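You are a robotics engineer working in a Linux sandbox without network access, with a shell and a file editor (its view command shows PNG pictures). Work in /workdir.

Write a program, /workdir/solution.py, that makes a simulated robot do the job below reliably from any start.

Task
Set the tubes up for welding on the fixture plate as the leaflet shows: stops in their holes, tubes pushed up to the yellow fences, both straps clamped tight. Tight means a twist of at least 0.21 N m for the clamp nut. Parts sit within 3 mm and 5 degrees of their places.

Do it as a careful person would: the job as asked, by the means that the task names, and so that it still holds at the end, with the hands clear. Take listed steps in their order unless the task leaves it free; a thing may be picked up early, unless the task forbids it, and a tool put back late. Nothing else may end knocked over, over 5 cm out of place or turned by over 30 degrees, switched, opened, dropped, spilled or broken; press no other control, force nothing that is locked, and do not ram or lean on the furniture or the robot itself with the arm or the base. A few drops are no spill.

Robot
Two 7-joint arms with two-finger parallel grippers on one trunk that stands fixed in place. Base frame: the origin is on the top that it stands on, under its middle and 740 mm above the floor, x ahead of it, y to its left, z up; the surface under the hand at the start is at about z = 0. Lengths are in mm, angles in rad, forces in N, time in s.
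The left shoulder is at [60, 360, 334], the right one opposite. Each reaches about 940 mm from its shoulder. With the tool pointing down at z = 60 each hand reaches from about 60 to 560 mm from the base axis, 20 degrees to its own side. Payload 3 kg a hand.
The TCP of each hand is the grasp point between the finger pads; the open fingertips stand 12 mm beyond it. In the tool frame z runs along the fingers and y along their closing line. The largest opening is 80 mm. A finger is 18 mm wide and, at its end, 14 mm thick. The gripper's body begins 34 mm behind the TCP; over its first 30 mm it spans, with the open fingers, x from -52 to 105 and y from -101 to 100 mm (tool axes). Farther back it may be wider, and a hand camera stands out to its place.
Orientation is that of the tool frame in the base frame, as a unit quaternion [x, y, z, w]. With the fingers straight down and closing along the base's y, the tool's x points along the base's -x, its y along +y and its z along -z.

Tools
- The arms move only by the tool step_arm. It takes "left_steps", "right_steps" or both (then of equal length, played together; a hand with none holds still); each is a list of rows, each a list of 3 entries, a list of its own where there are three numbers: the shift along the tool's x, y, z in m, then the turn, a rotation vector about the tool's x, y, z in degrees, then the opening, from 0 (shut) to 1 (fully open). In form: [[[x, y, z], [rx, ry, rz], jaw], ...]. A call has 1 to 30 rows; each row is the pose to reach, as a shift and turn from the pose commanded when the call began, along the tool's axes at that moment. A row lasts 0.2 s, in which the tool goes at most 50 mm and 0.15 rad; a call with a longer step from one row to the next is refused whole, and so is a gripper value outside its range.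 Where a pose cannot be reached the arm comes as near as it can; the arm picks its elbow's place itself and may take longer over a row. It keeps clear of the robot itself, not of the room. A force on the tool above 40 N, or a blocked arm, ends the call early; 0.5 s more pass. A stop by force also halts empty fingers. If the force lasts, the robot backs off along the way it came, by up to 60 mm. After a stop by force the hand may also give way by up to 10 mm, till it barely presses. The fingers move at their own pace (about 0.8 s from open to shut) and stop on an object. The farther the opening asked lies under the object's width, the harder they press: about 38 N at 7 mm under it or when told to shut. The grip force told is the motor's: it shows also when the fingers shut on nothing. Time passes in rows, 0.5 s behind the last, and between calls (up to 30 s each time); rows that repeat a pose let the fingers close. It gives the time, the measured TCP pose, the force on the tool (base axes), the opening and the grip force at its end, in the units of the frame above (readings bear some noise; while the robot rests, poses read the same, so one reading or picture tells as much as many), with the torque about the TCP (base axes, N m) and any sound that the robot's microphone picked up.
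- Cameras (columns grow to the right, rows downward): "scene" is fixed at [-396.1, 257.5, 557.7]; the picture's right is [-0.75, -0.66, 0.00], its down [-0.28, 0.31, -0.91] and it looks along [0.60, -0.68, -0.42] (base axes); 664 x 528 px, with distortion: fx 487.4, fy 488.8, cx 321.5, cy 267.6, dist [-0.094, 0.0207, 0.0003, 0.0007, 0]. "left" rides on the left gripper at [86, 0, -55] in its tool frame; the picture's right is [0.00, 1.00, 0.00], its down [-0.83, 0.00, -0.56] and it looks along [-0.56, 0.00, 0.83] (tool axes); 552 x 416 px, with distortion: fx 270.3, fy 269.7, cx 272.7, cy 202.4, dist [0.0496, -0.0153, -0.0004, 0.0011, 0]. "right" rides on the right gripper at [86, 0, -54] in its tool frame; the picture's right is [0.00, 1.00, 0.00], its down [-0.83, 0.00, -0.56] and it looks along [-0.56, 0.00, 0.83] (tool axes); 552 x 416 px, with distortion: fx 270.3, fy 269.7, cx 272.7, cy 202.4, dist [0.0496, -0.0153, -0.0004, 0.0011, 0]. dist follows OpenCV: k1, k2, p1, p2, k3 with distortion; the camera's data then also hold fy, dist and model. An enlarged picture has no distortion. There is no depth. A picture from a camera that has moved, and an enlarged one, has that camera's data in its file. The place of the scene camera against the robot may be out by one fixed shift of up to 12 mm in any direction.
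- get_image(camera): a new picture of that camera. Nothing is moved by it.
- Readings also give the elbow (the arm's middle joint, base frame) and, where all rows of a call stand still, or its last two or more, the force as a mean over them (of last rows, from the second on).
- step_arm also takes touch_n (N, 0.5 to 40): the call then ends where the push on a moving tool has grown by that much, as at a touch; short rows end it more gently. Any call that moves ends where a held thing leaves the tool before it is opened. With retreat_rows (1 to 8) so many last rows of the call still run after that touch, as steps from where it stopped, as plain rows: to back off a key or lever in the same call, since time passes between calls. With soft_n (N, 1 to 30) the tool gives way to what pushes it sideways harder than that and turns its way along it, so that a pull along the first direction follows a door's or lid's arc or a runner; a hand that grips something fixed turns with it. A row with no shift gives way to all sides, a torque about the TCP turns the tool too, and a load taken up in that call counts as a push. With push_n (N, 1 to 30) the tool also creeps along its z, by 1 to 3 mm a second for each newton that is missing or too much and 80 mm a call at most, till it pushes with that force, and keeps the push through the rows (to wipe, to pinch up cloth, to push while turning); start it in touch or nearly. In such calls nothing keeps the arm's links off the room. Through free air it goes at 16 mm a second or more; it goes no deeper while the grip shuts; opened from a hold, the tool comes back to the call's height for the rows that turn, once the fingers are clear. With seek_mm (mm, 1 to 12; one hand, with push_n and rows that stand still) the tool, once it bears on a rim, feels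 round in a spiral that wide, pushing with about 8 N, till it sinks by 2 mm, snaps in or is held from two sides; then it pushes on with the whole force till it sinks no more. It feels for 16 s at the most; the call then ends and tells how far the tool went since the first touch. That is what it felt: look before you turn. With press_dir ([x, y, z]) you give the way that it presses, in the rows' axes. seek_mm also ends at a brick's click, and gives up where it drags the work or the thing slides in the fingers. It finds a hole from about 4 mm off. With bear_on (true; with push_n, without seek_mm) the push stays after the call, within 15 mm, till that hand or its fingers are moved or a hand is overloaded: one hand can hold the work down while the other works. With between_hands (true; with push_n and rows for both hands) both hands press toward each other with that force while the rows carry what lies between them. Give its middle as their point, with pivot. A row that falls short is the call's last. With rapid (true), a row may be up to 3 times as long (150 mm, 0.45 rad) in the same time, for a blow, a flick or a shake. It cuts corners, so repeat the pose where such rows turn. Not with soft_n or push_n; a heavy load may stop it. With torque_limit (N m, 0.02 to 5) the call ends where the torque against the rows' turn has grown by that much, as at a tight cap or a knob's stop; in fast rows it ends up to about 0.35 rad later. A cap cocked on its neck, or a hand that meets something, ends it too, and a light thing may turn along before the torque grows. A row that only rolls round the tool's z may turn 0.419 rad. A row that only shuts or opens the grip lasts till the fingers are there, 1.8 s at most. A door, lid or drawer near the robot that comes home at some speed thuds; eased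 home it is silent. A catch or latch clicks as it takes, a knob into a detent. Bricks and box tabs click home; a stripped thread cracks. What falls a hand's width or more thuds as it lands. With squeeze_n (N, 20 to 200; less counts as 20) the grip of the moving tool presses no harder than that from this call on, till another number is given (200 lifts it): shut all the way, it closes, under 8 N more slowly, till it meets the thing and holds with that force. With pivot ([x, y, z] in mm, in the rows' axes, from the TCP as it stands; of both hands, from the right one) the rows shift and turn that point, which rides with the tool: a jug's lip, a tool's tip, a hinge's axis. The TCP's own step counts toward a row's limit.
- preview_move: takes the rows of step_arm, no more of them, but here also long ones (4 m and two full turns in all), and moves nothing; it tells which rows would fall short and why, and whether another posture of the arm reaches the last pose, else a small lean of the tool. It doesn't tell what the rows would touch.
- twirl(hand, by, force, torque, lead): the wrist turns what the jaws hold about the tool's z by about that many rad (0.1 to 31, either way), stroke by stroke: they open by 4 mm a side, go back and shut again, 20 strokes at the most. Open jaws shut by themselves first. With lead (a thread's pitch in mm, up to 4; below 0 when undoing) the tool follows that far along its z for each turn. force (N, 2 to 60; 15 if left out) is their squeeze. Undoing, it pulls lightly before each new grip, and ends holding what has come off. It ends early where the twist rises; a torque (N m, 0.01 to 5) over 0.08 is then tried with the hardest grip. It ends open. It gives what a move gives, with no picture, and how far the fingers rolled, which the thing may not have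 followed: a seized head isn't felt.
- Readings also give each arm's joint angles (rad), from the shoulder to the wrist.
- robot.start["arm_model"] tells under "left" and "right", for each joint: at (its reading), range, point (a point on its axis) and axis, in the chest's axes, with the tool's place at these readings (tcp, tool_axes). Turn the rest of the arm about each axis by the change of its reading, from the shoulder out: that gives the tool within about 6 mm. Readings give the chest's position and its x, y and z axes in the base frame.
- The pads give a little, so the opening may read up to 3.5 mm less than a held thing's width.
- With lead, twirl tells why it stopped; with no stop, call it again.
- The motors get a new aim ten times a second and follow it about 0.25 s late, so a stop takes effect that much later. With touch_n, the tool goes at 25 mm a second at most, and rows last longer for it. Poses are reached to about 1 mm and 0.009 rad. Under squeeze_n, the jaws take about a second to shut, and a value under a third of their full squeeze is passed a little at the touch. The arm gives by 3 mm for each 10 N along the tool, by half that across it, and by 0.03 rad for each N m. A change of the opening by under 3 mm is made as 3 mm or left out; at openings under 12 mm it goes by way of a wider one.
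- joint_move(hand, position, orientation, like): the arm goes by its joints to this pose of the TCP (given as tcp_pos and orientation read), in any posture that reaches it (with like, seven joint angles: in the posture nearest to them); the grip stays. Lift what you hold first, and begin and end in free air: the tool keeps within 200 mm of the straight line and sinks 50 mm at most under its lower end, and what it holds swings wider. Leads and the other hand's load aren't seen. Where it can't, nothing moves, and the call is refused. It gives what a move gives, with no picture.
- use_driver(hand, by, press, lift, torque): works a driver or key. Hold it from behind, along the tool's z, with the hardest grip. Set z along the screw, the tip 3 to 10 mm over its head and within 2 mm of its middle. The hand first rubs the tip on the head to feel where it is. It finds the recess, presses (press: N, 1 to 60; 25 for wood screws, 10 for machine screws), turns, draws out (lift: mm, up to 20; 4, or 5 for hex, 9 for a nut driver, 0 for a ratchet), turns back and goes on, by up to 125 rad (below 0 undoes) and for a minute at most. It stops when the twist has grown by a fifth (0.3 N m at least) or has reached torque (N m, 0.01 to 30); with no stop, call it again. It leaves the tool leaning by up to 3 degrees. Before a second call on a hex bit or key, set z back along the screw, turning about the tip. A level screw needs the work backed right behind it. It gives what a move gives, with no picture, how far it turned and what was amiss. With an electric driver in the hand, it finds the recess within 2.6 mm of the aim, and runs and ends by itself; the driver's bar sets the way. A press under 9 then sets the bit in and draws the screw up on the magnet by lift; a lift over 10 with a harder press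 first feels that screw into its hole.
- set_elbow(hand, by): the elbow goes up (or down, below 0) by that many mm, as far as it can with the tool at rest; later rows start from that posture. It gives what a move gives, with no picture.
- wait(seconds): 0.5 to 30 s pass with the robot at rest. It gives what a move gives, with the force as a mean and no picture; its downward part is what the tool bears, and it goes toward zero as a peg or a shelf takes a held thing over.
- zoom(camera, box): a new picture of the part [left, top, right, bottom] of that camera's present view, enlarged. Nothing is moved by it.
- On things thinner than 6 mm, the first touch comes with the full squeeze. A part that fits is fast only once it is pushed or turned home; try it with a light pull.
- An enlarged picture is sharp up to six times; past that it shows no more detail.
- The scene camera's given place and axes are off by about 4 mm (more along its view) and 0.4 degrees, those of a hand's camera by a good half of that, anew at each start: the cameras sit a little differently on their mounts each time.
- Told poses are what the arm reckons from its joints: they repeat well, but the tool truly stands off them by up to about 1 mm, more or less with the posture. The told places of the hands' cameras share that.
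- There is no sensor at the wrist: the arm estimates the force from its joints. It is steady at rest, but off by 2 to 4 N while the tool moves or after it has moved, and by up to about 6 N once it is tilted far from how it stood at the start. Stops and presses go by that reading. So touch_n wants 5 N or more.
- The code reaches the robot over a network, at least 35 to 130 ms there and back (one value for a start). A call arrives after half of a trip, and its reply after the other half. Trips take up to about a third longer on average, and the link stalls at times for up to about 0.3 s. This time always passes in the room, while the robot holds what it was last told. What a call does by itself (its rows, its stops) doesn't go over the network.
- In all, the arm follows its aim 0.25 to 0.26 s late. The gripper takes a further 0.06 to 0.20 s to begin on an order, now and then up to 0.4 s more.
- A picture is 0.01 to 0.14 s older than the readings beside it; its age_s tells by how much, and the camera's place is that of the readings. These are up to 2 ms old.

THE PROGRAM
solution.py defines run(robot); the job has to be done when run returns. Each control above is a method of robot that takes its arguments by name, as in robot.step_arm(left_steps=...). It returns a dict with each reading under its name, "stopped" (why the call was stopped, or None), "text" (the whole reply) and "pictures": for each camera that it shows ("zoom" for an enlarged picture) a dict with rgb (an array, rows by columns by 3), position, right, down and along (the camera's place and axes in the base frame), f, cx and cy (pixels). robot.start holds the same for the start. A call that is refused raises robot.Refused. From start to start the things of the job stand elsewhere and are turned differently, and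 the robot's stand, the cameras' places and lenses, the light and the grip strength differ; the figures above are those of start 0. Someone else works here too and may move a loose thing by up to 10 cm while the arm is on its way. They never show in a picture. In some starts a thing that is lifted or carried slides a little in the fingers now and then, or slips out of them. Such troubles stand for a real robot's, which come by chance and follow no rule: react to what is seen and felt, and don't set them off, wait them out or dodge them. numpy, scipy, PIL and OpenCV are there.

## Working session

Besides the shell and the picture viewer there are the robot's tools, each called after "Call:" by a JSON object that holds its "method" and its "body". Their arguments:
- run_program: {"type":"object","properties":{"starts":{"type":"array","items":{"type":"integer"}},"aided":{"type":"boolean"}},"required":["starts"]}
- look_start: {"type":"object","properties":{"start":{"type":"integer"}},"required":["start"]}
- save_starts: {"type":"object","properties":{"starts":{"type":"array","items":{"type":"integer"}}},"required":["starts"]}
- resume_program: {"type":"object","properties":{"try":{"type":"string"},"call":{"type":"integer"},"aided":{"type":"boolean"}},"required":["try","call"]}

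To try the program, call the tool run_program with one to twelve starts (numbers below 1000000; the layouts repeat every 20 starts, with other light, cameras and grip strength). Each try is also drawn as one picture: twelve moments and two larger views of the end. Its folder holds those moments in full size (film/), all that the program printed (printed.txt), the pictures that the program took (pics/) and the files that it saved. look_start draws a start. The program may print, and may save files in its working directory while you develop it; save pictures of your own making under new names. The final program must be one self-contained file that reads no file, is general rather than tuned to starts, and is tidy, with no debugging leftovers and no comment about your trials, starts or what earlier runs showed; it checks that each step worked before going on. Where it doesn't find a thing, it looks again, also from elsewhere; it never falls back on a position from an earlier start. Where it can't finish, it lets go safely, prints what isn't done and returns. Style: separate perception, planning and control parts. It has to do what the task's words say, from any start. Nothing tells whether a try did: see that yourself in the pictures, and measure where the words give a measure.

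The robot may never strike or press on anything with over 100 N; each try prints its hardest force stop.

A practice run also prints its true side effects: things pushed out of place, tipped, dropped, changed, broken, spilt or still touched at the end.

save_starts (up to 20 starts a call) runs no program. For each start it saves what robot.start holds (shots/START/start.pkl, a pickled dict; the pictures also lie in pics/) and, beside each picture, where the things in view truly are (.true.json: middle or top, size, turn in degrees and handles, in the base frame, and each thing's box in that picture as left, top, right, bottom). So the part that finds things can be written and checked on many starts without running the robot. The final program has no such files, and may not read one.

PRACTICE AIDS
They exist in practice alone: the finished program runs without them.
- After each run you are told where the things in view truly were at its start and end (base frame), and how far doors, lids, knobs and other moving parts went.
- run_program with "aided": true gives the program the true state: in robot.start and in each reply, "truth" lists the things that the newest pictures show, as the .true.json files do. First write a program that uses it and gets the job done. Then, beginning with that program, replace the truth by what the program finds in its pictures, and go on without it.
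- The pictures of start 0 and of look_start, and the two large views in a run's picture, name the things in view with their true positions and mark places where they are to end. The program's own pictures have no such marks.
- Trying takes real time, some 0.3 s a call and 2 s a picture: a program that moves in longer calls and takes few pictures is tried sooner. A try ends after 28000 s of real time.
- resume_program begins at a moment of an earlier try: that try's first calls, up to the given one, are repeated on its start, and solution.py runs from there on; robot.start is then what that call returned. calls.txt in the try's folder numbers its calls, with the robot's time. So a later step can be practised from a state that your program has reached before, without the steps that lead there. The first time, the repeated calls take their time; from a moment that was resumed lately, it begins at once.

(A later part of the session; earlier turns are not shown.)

View /workdir/v/t.png

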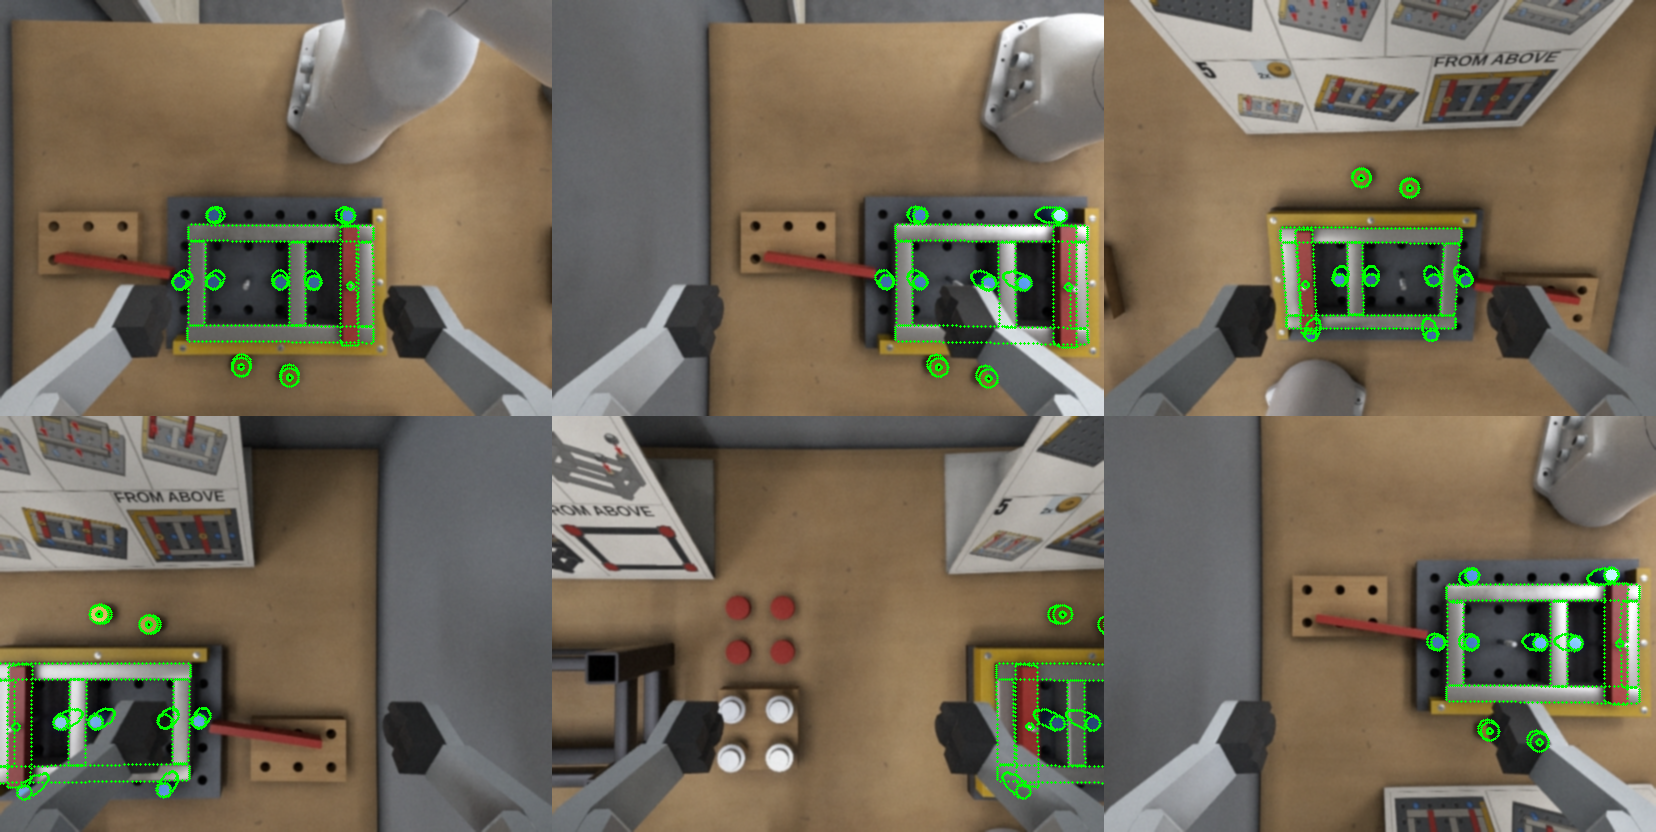

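```bash
cd /workdir && sed -n 1,254p src/20_things.py; grep -n "def find_block" -A22 src/35_survey.py; grep -n "^ON_A_LEVEL\|^WORK_WIDTH\|def footprint" -A1 src/*.py
```

```text
# ======================================================================================
# The things of the job, and the set-up that the leaflet shows
# ======================================================================================

@dataclass(frozen=True)
class Kind:
    """A sort of part. Its frame is in the middle of its body, x along a bar, z up."""
    name: str
    size: tuple
    colour: str
    count: int
    is_round: bool = False
    bore: float = 0.0

    @property
    def width(self):
        return self.size[1]

    @property
    def half(self):
        return np.array(self.size) / 2

    @property
    def turns(self):
        """Turns about its z that leave it looking the same."""
        return [Pose(R=r) for r in rot_z(np.arange(0, 6.28, np.pi / (12 if self.is_round else 1)))]


STOP = Kind("stop", (24, 24, 23), "blue", 6, is_round=True)
LONG_TUBE = Kind("long tube", (275, 25, 25), "steel", 2)
SHORT_TUBE = Kind("short tube", (124, 25, 25), "steel", 3)
STRAP = Kind("strap", (170, 22, 12), "red", 2, bore=9.5)
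NUT = Kind("nut", (30, 30, 12), "brass", 2, is_round=True, bore=8.6)
KINDS = (STOP, LONG_TUBE, SHORT_TUBE, STRAP, NUT)
PIN_RADIUS, PIN_LENGTH = 7.7, 11.5
STOP_PROFILES = ([(11.7, -11.5), (11.7, 8.5), (10, 11.5)], [(7.3, -23), (7.3, -11.5)])
THREAD_LEAD = 1.25
THREAD_RUN = 7.7         # that a nut goes down from where it meets the thread
NUT_PROFILE = [(14.8, -2), (14.8, 5.3), (14.2, 6)]       # of its knurled disc, above a hub

# The plate's frame is on its top, in the hole next to the corner of the fences.
PLATE_HEIGHT = 20.0
HOLE_PITCH = 50.0
FENCE = 38.0
STUDS = [(-50.0, 0.0), (-50.0, -150.0)]
STUD_HEIGHT = 48.0
HOLES = np.array([(x, y, 0.0) for x in -HOLE_PITCH * np.arange(4)
                  for y in -HOLE_PITCH * np.arange(6) if (x, y) not in STUDS])
ACROSS = rot_z(np.pi / 2)
STOP_SEATS = [Pose((x, y, 11.5)) for x, y in
              ((-150, 0), (-150, -200), (-50, -50), (-50, -100), (-50, -200), (-50, -250))]
FAR_TUBE_SEAT = Pose((25.5, -99.5, 12.5), ACROSS)
NEAR_TUBE_SEAT = Pose((-123.5, -99.5, 12.5), ACROSS)
SHORT_TUBE_SEATS = [Pose((-49, y, 12.5)) for y in (25.5, -75, -225)]
STRAP_SEATS = [Pose((x, y, 31)) for x, y in STUDS]
NUT_SEATS = [Pose((x, y, 43)) for x, y in STUDS]
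BACKED_UP = NEAR_TUBE_SEAT.shifted((-1.6, 0, 0))         # while the short tubes go in
SEATS = {STOP: STOP_SEATS, LONG_TUBE: [FAR_TUBE_SEAT, NEAR_TUBE_SEAT],
         SHORT_TUBE: SHORT_TUBE_SEATS, STRAP: STRAP_SEATS, NUT: NUT_SEATS}

LEAFLET_WIDTH, LEAFLET_LENGTH, LEAFLET_DEPTH, LEAFLET_LEAN = 420.0, 306.0, 193.0, np.radians(30)
BLOCK_HALF, BLOCK_HEIGHT = (48.0, 75.0), 18.0


@dataclass(eq=False)
class Part:
    kind: Kind
    pose: Pose
    seat: Pose = None        # its place on the fixture, once it is there
    done: set = field(default_factory=set)       # the steps that it has been through there

    def __str__(self):
        return f"the {self.kind.name} at ({self.pose.p[0]:.0f}, {self.pose.p[1]:.0f})"

    @property
    def is_upright(self):
        return self.pose.R[2, 2] > 0.9

    @property
    def is_lying(self):
        """Whether it is a stop on its side."""
        return self.kind is STOP and abs(self.pose.R[2, 2]) < 0.5

    @property
    def heading(self):
        """Of its length."""
        if self.kind.is_round:
            return np.arctan2(*self.pose.R[1::-1, 2]) if self.is_lying else 0.0
        return self.pose.yaw

    @property
    def ends(self):
        return self.pose(np.outer((1, -1), self.kind.half * (1, 0, 0)))

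    @property
    def bottom(self):
        return min(solid.bounds()[0][2] for solid in self.solids)

    @property
    def top(self):
        return max(solid.bounds()[1][2] for solid in self.solids)

    def turned(self, axes):
        """The same part with other axes, resting on the same level."""
        other = Part(self.kind, Pose(self.pose.p, axes))
        return Part(self.kind, other.pose.shifted((self.bottom - other.bottom) * UP))

    @property
    def solids(self):
        half = self.kind.half
        body = Solid(self.pose, tuple(half), half[0] if self.kind.is_round else 0.0)
        if self.kind is not STOP:
            return [body]
        return [body, post(0, 0, PIN_RADIUS, (-half[2] - PIN_LENGTH, -half[2]), self.pose)]

    @property
    def balls(self):
        """Its shape as balls, for checks against solids."""
        x, y, z = self.kind.half
        if self.kind.is_round:
            local = beads((0, 0, 0), (0, 0, -z if self.kind is STOP else 0), x + 1, 2)
        else:
            local = as_balls(box_surface((-x, x), (-y, y), (-z, z), 13))
        return np.c_[self.pose(local[:, :3]), local[:, 3]]


def span(kind, grip):
    """A part's size between the jaws; a stop may be held end on."""
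    return kind.size[2] + PIN_LENGTH if abs(grip.R[2, 1]) > 0.7 else kind.width


def resting_height(kind):
    """Of a part's middle above what it stands on."""
    return kind.half[2] + (PIN_LENGTH if kind is STOP else 0)


def lying_axes(heading):
    """A stop on its side, its top end toward the heading."""
    return rot_z(heading) @ rot_y(np.pi / 2)


def fixture_solids(plate):
    outer = FENCE + 20
    return ([block((-178, 60), (-278, 60), (-PLATE_HEIGHT, 0), plate),
             block((FENCE, outer), (-260, outer), (0, 20), plate),
             block((-159, outer), (FENCE, outer), (0, 20), plate)]
            + [post(x, y, 4, (0, STUD_HEIGHT), plate) for x, y in STUDS]
            + [post(x, y, 6, (20, 21.5), plate) for x, y in
               ((48, 48), (48, -100), (48, -250), (-50, 48), (-150, 48))])


def leaflet_solids(foot, width=LEAFLET_WIDTH):
    """The leaning sheet and its stand; foot is the middle of its lower edge, x into it."""
    across = (-width / 2, width / 2)
    return [block((0, 130), across, (0, LEAFLET_LENGTH), foot @ Pose(R=rot_y(LEAFLET_LEAN))),
            block((0, LEAFLET_DEPTH), across, (0, 4), foot)]


def block_solid(middle):
    return block((-BLOCK_HALF[0], BLOCK_HALF[0]), (-BLOCK_HALF[1], BLOCK_HALF[1]),
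                 (0, BLOCK_HEIGHT), middle)


ROBOT_BASES = [s for y in (-360, 360) for s in (
    post(60, y, 76, (0, 330)), block((-100, 65), (y - 98, y + 98), (0, 140)))] + [
    post(0, 0, 30, (0, 1500)), post(0, 0, 56, (0, 75)), block((-130, 80), (-40, 40), (70, 110))]
TABLE = block((-2000, 2000), (-2000, 2000), (-100, 0))


@dataclass
class Scene:
    """What is known of the bench."""
    plate: Pose = None
    furniture: list = field(default_factory=list)
    clutter: list = field(default_factory=list)
    parts: list = field(default_factory=list)
    bench: tuple = None      # least and greatest x and y of the bench top
    bare: np.ndarray = None  # points of it round which nothing lies

    @property
    def floor(self):
        """The level of the bench top, as the hand camera has it."""
        return self.plate.p[2] - PLATE_HEIGHT

    def solids(self, without=None):
        return ([TABLE] + self.furniture + self.clutter
                + [s for part in self.parts if part is not without for s in part.solids])

    def loose(self, kind=None):
        return [part for part in self.parts if kind in (None, part.kind) and part.seat is None]

    def movable(self):
        """The parts that may be taken out of the way; under a strap or nut all stay in place."""
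        straps = list(filter(None, map(self.seated, STRAP_SEATS)))
        free = [strap for strap in straps if not self.nut_over(strap)]
        return self.loose() + free if straps else self.parts

    def nut_over(self, part):
        """A nut that holds a strap or a long tube down, or None."""
        return first(self.seated(seat) for seat, under in zip(NUT_SEATS, STRAP_SEATS)
                     if part.seat in (under, *SEATS[LONG_TUBE]))

    def barring(self, kind, seat):
        """The parts that have to come off again before one goes back into its seat."""
        if kind in (STRAP, NUT) or any(map(self.seated, NUT_SEATS)):
            return []
        tubes = [other for other in SHORT_TUBE_SEATS
                 if kind is LONG_TUBE or np.linalg.norm(other.p - seat.p) < 30]
        return list(filter(None, map(self.seated, STRAP_SEATS + tubes + [seat])))

    @property
    def is_complete(self):
        return all(sum(part.kind is kind for part in self.parts) == kind.count for kind in KINDS)

    def without(self, parts):
        return replace(self, parts=[part for part in self.parts if part not in parts])

    def seated(self, seat):
        return first(part for part in self.parts if part.seat is seat)

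    def reopen(self, part):
        """The steps for a part, and the pushes for the long tubes, are to be taken again."""
        for other in filter(None, (part, *map(self.seated, SEATS[LONG_TUBE]))):
            other.done.clear()

    def unseat(self, part):
        """A part counts as loose again, unless a nut holds it down."""
        self.reopen(part)
        if not self.nut_over(part):
            part.seat = None

    def is_on_plate(self, part):
        return fixture_solids(self.plate)[0].distance(part.pose.p * (1, 1, 0) + 10 * UP) < 0

    def is_sunk(self, part):
        """Whether a part would reach into the plate where that has no hole."""
        foot = self.plate.inverse()(part.pose(-resting_height(part.kind) * UP))
        return (self.is_on_plate(part) and part.bottom < self.plate.p[2] - 6
                and np.linalg.norm((HOLES - foot)[:, :2], axis=1).min() > 4)

    def off_seat(self, part, seat):
        """How far a part lies from a seat along and across it, and by how much it is turned."""
        place = self.plate @ seat
        along, across, _ = np.abs(place.inverse()(part.pose.p))
        turn = 0.0 if part.kind.is_round else abs(wrap(part.pose.yaw - place.yaw, np.pi))
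        return along, across, turn

    def gaps_at_stops(self, tube):
        """How far the near tube has to go back at each of its two stops."""
        (x0, y0, _), (x1, y1, _) = self.plate.inverse()(tube.ends)
        return np.array([x0 + (x1 - x0) * (seat.p[1] - y0) / (y1 - y0) - BACKED_UP.p[0]
                         for seat in STOP_SEATS[:2]])
61:def find_block(views, plate):
62-    for view in views:
63-        spots = dark_spots(view)
64-        middle = match_holes(spots[fixture_solids(plate)[0].distance(spots) > 15], BLOCK_HOLES, 6)
65-        if middle is not None:
66-            return block_solid(Pose(middle.p * (1, 1, 0), middle.R))
67-    return None
68-
69-
70-def measure_holes(view, plate, solids, reach, least=22):
71-    """The holes that show at least so many of 24 points of their rim.
72-
73-    Returns their places on the plate and in the room.
74-    """
75-    known, measured = [], []
76-    for hole in HOLES:
77-        frame = plate @ Pose(hole)
78-        visible = view.sees(frame(circle(24) * (HOLE_RADIUS + 2) + UP), solids)
79-        if visible.sum() < least:
80-            continue
81-        for search in (reach, reach / 2, 1.0):
82-            edges = bore_edges(frame, view.eye, HOLE_RADIUS, 24)
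83-            gaps, found = find_edges(view, edges, None, search)
src/35_survey.py:12:WORK_WIDTH = 500.0       # of the job's share of the bench, left of the plate
src/35_survey.py-13-WALL_GAP = 4.0           # behind the bench's edge
--
src/35_survey.py:15:ON_A_LEVEL = (20, 20, 1e-3, 1e-4, 1e-4, 0.3)
src/35_survey.py-16-COCKED_STOP = Pose((6, 0, 5.5), rot_y(0.36))     # stuck half way out of its hole
--
src/35_survey.py:164:def footprint(solids, z, margin):
src/35_survey.py-165-    """The map of where the solids come within the margin at the level z."""
```

```bash
cd /workdir && wc -l src/*.py && cat src/35_survey.py
```

```text
    14 src/00_head.py
   136 src/10_geometry.py
   254 src/20_things.py
   168 src/25_arm_model.py
   359 src/30_views.py
   479 src/35_survey.py
   223 src/45_paths.py
   613 src/50_handling.py
   105 src/60_control.py
   244 src/62_hand.py
   183 src/70_lookout.py
   453 src/80_job.py
  3231 total


# ======================================================================================
# Perception: the plate, the bench and the parts on it
# ======================================================================================

HOLE_RADIUS = 8.0
BLOCK_HOLES = np.array([(x, y, 0.0) for x in (-25, 25) for y in (-50, 0, 50)])
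CELL = 2.0
MAP_X, MAP_Y = np.arange(-100, 900, CELL), np.arange(-1200, 400, CELL)
TALLEST = 280.0          # that a thing on the bench is taken to be
WORK_WIDTH = 500.0       # of the job's share of the bench, left of the plate
WALL_GAP = 4.0           # behind the bench's edge
REAR = -220.0            # the room behind this x is not looked at, and not entered
ON_A_LEVEL = (20, 20, 1e-3, 1e-4, 1e-4, 0.3)
COCKED_STOP = Pose((6, 0, 5.5), rot_y(0.36))     # stuck half way out of its hole


def dark_spots(view):
    """Where the picture has holes, at the level of the plate."""
    grey = view.rgb.mean(2)
    dark = (grey < 0.6 * cv2.medianBlur(grey.astype(np.uint8), 31)) & (view.open > 0)
    _, _, stats, centres = cv2.connectedComponentsWithStats(dark.astype(np.uint8))
    places = on_level(view.camera, view.rays(centres), PLATE_HEIGHT)
    width, height, area = (stats[:, 2:] * view.pixel_size(places)[:, None] ** np.array([1, 1, 2])).T
    return places[(area > 80) & (area < 480) & (np.maximum(width, height) < 30)]


def match_holes(spots, pattern, least):
    """The pose at which most holes of a pattern lie on spots, or None."""
    best, most = None, least - 1
    apart = np.linalg.norm(spots[:, None] - spots[None], axis=-1)
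    for i, j in zip(*np.nonzero(np.abs(apart - HOLE_PITCH) < 4)):
        turn = rot_z(np.arctan2(*(spots[j] - spots[i])[1::-1]))
        turned = pattern @ turn.T
        holes = spots[i] - turned[:, None] + turned[None]
        gaps = np.linalg.norm(holes[:, :, None] - spots, axis=-1)
        counts = (gaps.min(2) < 8).sum(1)
        if counts.max() > most:
< truncated lines 134-272 >
...H_OPEN, disc(thinnest / CELL)))
    points = map_points(0)
    return [points[labels == k] for k in range(1, count)]


def find_bench(views):
    """The limits in x and y of the bench top that has been seen."""
    top = np.vstack([b for b in blobs(wood_map(views)[0], 14) if len(b) > 2500])
    limits = np.array([np.sort(top[:, k])[[60, -60]] for k in (0, 1)])
    for axis, side, outward in ((0, 1, 1), (1, 0, -1)):
        line = np.zeros((200, 3))
        line[:, axis], line[:, 1 - axis] = limits[axis, side], np.linspace(*limits[1 - axis], 200)
        limits[axis, side] += outward * wood_edge(views, line, outward * np.eye(3)[axis])
    return limits


def wood_edge(views, line, outward):
    """How far outward of a line the wood ends; nothing where no view shows its end."""
    steps, ends = np.arange(-12, 12, 0.5) + 0.25, []
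    for view in views:
        wood, free = view.sample(line[:, None] + steps[:, None] * outward,
                                 view.colours["wood"], view.open)
        clean = (free.min(1) > 0.99) & (wood[:, :8].min(1) > 0.9) & (wood[:, -8:].max(1) < 0.1)
        clean &= unit(view.eye - line)[:, 2] > 0.8
        ends += list(wood[clean].sum(1) / 2 - 12)
    return np.median(ends) if len(ends) > 10 else -WALL_GAP


def wall_solids(bench):
    back, right = bench[0][1] + WALL_GAP, bench[1][0] - WALL_GAP
    return [block((-2000, 2000), (right - 500, right), (0, 2000)),
            block((back, back + 500), (-2000, 2000), (0, 2000)),
            block((REAR - 500, REAR), (-2000, 2000), (0, 2000))]


def on_bench(bench, margin):
    (near, back), (right, left) = bench
    return np.outer((MAP_X > near + margin) & (MAP_X < back - margin),
                    (MAP_Y > right + margin) & (MAP_Y < left - margin))


def find_leaflets(views, bench, known):
    """Leaflets hide wide patches of the bench, with a straight front edge of bright paper."""
    wood, reached = wood_map(views)
    hidden = reached & ~wood & on_bench(bench, 6) & ~footprint(known, 5, 8)
    solids = []
    for patch in blobs(hidden, 70):
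        ys = np.unique(patch[:, 1])
        front = np.array([patch[patch[:, 1] == y, 0].min() for y in ys]) - CELL / 2
        straight = np.abs(front - np.median(front)) < 25
        for tolerance in (8, 3, 3):
            if straight.sum() >= 25:
                line = np.polyfit(ys[straight], front[straight], 1)
                straight = np.abs(np.polyval(line, ys) - front) < tolerance
        if straight.sum() >= 25:
            foot = Pose((line[1], 0, 0), rot_z(-np.arctan(line[0])))
            local = foot.inverse()(patch)
            across = local[local[:, 0] < 50, 1]
            foot, width = foot @ Pose((0, (across.min() + across.max()) / 2, 0)), np.ptp(across) + 4
            if looks_like_paper(views, foot, width):
                solids += leaflet_solids(foot, width)
    return solids


def looks_like_paper(views, foot, width):
    sheet = foot @ Pose(R=rot_y(LEAFLET_LEAN))
    points = sheet(box_surface((0, 0), (-width / 2, width / 2), (5, 100), 8))[None]
    bright = []
    for view in views:
        rgb, neutral, free = view.sample(points, view.rgb, view.colours["steel"], view.open)
        level = np.median(view.rgb[view.colours["wood"] > 0.9])
        bright += list(((rgb.mean(-1) > level) & (neutral > 0.5))[free > 0.99])
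    return len(bright) > 0 and np.mean(bright) > 0.3


def find_clutter(views, bench, known):
    """Boxes round whatever else stands on the bench, as high as its outlines allow."""
    solids, woods = [], [bare_wood(view) for view in views]

    def filled(points):
        strange, wood = np.moveaxis([view.sample(points, layer, wood) for view, layer, wood
                                     in zip(views, unexplained, woods)], 1, 0) > 0.5
        return (strange.sum(0) >= 2) & ~wood.any(0)

    for z in (10, 40, 115):
        unexplained = [(1 - v.colours["wood"]) * v.clear_of(known + solids) for v in views]
        free = on_bench(bench, 6) & ~footprint(known, 3, 10)
        for patch in blobs(filled(map_points(z)) & free, 16):
            centre, size, degrees = cv2.minAreaRect(patch[:, :2].astype(np.float32))
            top = z + 4
            while top < TALLEST and filled(patch[None, ::3][:, :30000] + top * UP).mean() > 0.8:
                top += 4
            solids.append(Solid(Pose((*centre, top / 2), rot_z(np.radians(degrees))),
                                (size[0] / 2 + 5, size[1] / 2 + 5, top / 2)))
    return solids


def rounded(values, radius):
    kernel = disc(2 * radius / CELL).astype(np.float32)
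    return cv2.filter2D(values, -1, kernel / kernel.sum())


def likeness(values, kind):
    """For each cell, how well a part of the kind would explain the map there, and its yaw."""
    length, width = kind.size[:2]
    if kind.is_round:
        inside, around = rounded(values, width / 2 - 2), rounded(values, width / 2 + 10)
        return 1.2 * inside - 0.5 * around, np.zeros(values.shape)
    best, yaws = np.zeros(values.shape, np.float32), np.zeros(values.shape)
    reach = int(length / 2 + 16) // int(CELL)
    grid = CELL * np.stack(np.mgrid[-reach:reach + 1, -reach:reach + 1], -1)
    for yaw in np.arange(0, np.pi, 12 / length):
        along, across = np.moveaxis(np.abs(grid @ rot_z(yaw)[:2, :2]) - kind.half[:2], -1, 0)
        zones = [(along < -2) & (across < -2), (along < 0) & (abs(across - 6) < 3),
                 (across < -2) & (abs(along - 7) < 4)]
        kernel = sum(weight * zone / zone.sum() for weight, zone in zip((1, -0.5, -0.5), zones))
        score = cv2.filter2D(values, -1, kernel.astype(np.float32))
        yaws[score > best], best = yaw, np.maximum(score, best)
    return best, yaws


def guesses(values, kind, floor, least):
    """Poses at which the map suggests a part, the likeliest first."""
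    score, yaws = likeness(values, kind)
    peaks = np.argwhere((score > least) & (score >= cv2.dilate(score, disc(9))))
    return [Pose((MAP_X[i], MAP_Y[j], floor + resting_height(kind)), rot_z(yaws[i, j]))
            for i, j in sorted(peaks, key=lambda cell: -score[tuple(cell)])[:40]]


def overlap(a, b):
    """Whether two parts would take up the same room."""
    def reaches_into(part, other):
        length, width, _ = half = part.kind.half
        core = part.pose(np.outer(np.linspace(-1, 1, 25), (length - width, 0, 0)))
        return any(solid.distance(core).min() < 0.5 * half.min() for solid in other.solids)
    return reaches_into(a, b) or reaches_into(b, a)


def best_views(part, views, solids):
    """The three views that show most of a part, from as high above as may be."""
    points = part.balls[::7, :3] + (part.kind.half[2] + 15) * UP
    return sorted(views, key=lambda view: -unit(view.eye - part.pose.p)[2]
                  - 2 * view.sees(points, solids).mean())[:3]


def fit_aslant(part, views, solids, rises):
    """Fits a part that may sit higher than it should, with one end raised by each of the rises."""
    kind = part.kind
    freedom = (20, 20, 4, 1e-4, 1e-4 if kind.is_round else 0.08, 0.3)
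    poses = [part.pose @ Pose((0, 0, abs(rise) / 2), rot_y(np.arcsin(rise / kind.size[0])))
             for rise in rises]
    return [fit_lengthwise(Part(kind, pose, part.seat), views, solids, freedom, 6.0, part.pose.R)
            for pose in poses]


def is_propped(part, solids):
    """Whether the higher half of a part rests on one of the solids."""
    higher = unit(part.pose.R[:, 0] * part.pose.R[2, 0] + 1e-9)
    points = part.balls[(part.balls[:, :3] - part.pose.p) @ higher > -5, :3]
    return abs(min(solid.distance(points).min() for solid in solids)) < 6


def other_rests(part):
    """The ways in which a part may lie on a level after it has been dropped."""
    if part.kind is STOP:
        axes = [np.eye(3), rot_y(np.pi)] + [lying_axes(k * np.pi / 4) for k in range(8)]
    else:
        rolls = (0, np.pi / 2) if part.kind is STRAP else ()
        axes = [rot_z(part.pose.yaw) @ turn_about(0, roll) for roll in rolls]
    return map(part.turned, axes)


def strayed(bar):
    """Where a long tube on the plate or a strap on its stud may have got to, the nearest first."""
    shifts, swings = (([0], range(-135, 135, 9)) if bar.kind is STRAP
                      else ((0, 9, -9, 18, -18, 28, -28), (0, 11, -11, 22, -22)))
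    ways = sorted(itertools.product(shifts, swings), key=lambda way: np.abs(way).sum())
    return [replace(bar, pose=bar.pose @ Pose((0, across, 0), rot_z(swing / bar.kind.half[0])))
            for across, swing in ways[1:]]


def settle(part, views, solids, reach=6.0):
    """Fits a part as it is taken to lie; one that fits poorly is tried in other ways."""
    near = best_views(part, views, solids)
    fits = [fit_lengthwise(part, near, solids, ON_A_LEVEL, reach)]
    for other in strayed(part) if part.seat and part.kind in (LONG_TUBE, STRAP) else ():
        if fits[-1].match > 0.78:
            break
        fit = fit_lengthwise(other, near, solids, ON_A_LEVEL, reach)
        fits += [fit] if fit.seen > 0.4 else []
    if part.seat is None and fits[0].match < 0.85:
        fits += [fit_part(other, near, solids, ON_A_LEVEL, 8.0)
                 for other in other_rests(fits[0].part)]
        if len(near) > 1 and not part.kind.is_round and part.is_upright:
            level = part.turned(rot_z(part.pose.yaw))
            fits += [replace(fit, match=fit.match - 0.1)
                     for fit in fit_aslant(level, near, solids, (12, -12, 25, -25, 45, -45))
                     if is_propped(fit.part, solids)]
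    return max(fits, key=lambda fit: fit.match + 0.08 * fit.part.pose.R[2, 2])


def unseated(part, views, scene):
    """The fit of a part that close views show to be raised out of its seat, or None."""
    solids = scene.solids(part)
    level, = fit_aslant(part, views, solids, [0])
    if part.kind is STOP:
        lead, raised = 0.22, [fit_part(replace(part, pose=part.pose @ turn @ COCKED_STOP), views,
                                       solids, (5, 5, 4, 0.1, 0.1, 1e-4), 6.0)
                              for turn in STOP.turns[::4]]
    else:
        lead, raised = 0.1, fit_aslant(part, views, solids, (12, -12, 25, -25))
    fit = max([level] + raised, key=lambda fit: fit.match + lead * (fit is level))
    rise = (scene.plate @ part.seat).inverse()(fit.part.ends)[:, 2].max()
    aside = np.hypot(*scene.off_seat(fit.part, part.seat)[:2])
    is_out = rise > 7 or (part.kind is STOP and max(rise, aside) > 2.5)
    return fit if is_out and fit.match > 0.65 and fit.seen > 0.5 else None


def suggested_parts(views, scene, fixed, found, kinds, heights, least):
    """Parts that the colours suggest at some heights above the bench, beside those found."""
    plate_top = footprint(fixture_solids(scene.plate)[:1], 10, 0.1)
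    for height in heights:
        floor, on_plate = scene.floor + height, height > 0
        masks = [view.clear_of(fixed, floor) for view in views]
        for kind in kinds:
            layers = [off_the_plate(view, scene.plate) if on_plate and kind.colour == "steel"
                      else view.colours[kind.colour] for view in views]
            top = floor + (20 if kind is STOP else kind.size[2] - 1)
            values = colour_map(views, masks, layers, top)
            values *= on_bench(scene.bench, -2) & (MAP_Y < scene.plate.p[1] + WORK_WIDTH)
            if not on_plate or kind.is_round:
                values *= plate_top == on_plate
            values *= ~footprint(fixed + [s for p in found for s in p.solids], floor + 8, 1)
            for pose in guesses(values, kind, floor, least):
                if not on_plate or scene.is_on_plate(Part(kind, pose)):
                    yield Part(kind, pose)


def find_parts(views, scene):
    """The loose parts that the views show, at their last known places or elsewhere.

    Where some are missing, fainter hints are followed too, also on top of the set-up.
    """
    found, matches, seated = [], [], [part for part in scene.parts if part.seat is not None]
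    fixed = scene.furniture + ROBOT_BASES + [s for part in seated for s in part.solids]

    def missing():
        return [kind for kind in KINDS if sum(p.kind is kind for p in found + seated) < kind.count]

    def consider(part):
        is_known = part in scene.parts
        if not any(overlap(part, other) for other in found + seated if other.kind is part.kind):
            fit = settle(part, views, fixed + [s for other in found for s in other.solids])
            if (fit.match > (0.45 if is_known and part.kind.is_round else 0.65)
                    and fit.seen > (0.15 if is_known else 0.4)
                    and not (part.kind is STOP and scene.is_sunk(fit.part))
                    and not any(overlap(fit.part, other) for other in found + seated)):
                found.append(fit.part)
                matches.append(fit.match)

    levels = (0, PLATE_HEIGHT, PLATE_HEIGHT + LONG_TUBE.size[2])
    plain = suggested_parts(views, scene, fixed, found, KINDS, levels[:2], 0.6)
    for part in itertools.chain(scene.loose(), plain):
        consider(part)
    for kind in missing():
        for part in suggested_parts(views, scene, fixed, found, [kind], levels, 0.38):
            if kind in missing():
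                consider(part)
    ranked = seated + [found[k] for k in np.argsort(matches)[::-1]]
    return [part for kind in KINDS for part in [p for p in ranked if p.kind is kind][:kind.count]
            if part.seat is None]


def plate_shift(view, scene):
    """By how much the plate's holes lie off their known places, as this posture has it."""
    known, measured = measure_holes(view, scene.plate, scene.solids(), 2.5, 15)
    return np.median(measured - scene.plate(known), 0) if len(known) else np.zeros(3)


def fit_held(part, views):
    """Fits a part between the jaws, where it may have sunk, and a bar may have sagged.

    One picture tells its distance poorly, so unless it has clearly slid, the part is taken
    to sit as it was gripped.
    """
    closing = views[0].tool.R[:, 1]
    across = unit(np.cross(closing, UP))
    axes = np.c_[across, closing, np.cross(across, closing)]
    firm = fit_lengthwise(part, views, [], (0.6, 0.5, 1.2, 0.008, 0.01, 0.008), 6.0, axes)
    freedom = (0.6, 0.5, 4, 0.008, 0.01 if part.kind.is_round else 0.1, 0.008)
    sunk = [Part(part.kind, part.pose.shifted(-drop * UP)) for drop in (0, 8)]
    slid = max((fit_part(other, views, [], freedom, 6.0, axes) for other in sunk),
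               key=lambda fit: fit.match)
    return slid if slid.match > firm.match + 0.3 else firm


def find_bare_bench(views, scene):
    """Points on a grid round which the bench top, or a loose part that lay on it, was seen."""
    lain_on = footprint([s for part in scene.loose() for s in part.solids], 8, 10)
    top = (wood_map(views)[0] | lain_on) & (MAP_Y < scene.plate.p[1] + WORK_WIDTH - 150)
    top = cv2.erode(top.astype(np.uint8), disc(60 / CELL)) > 0
    return map_points(0)[::12, ::12][top[::12, ::12]]
```

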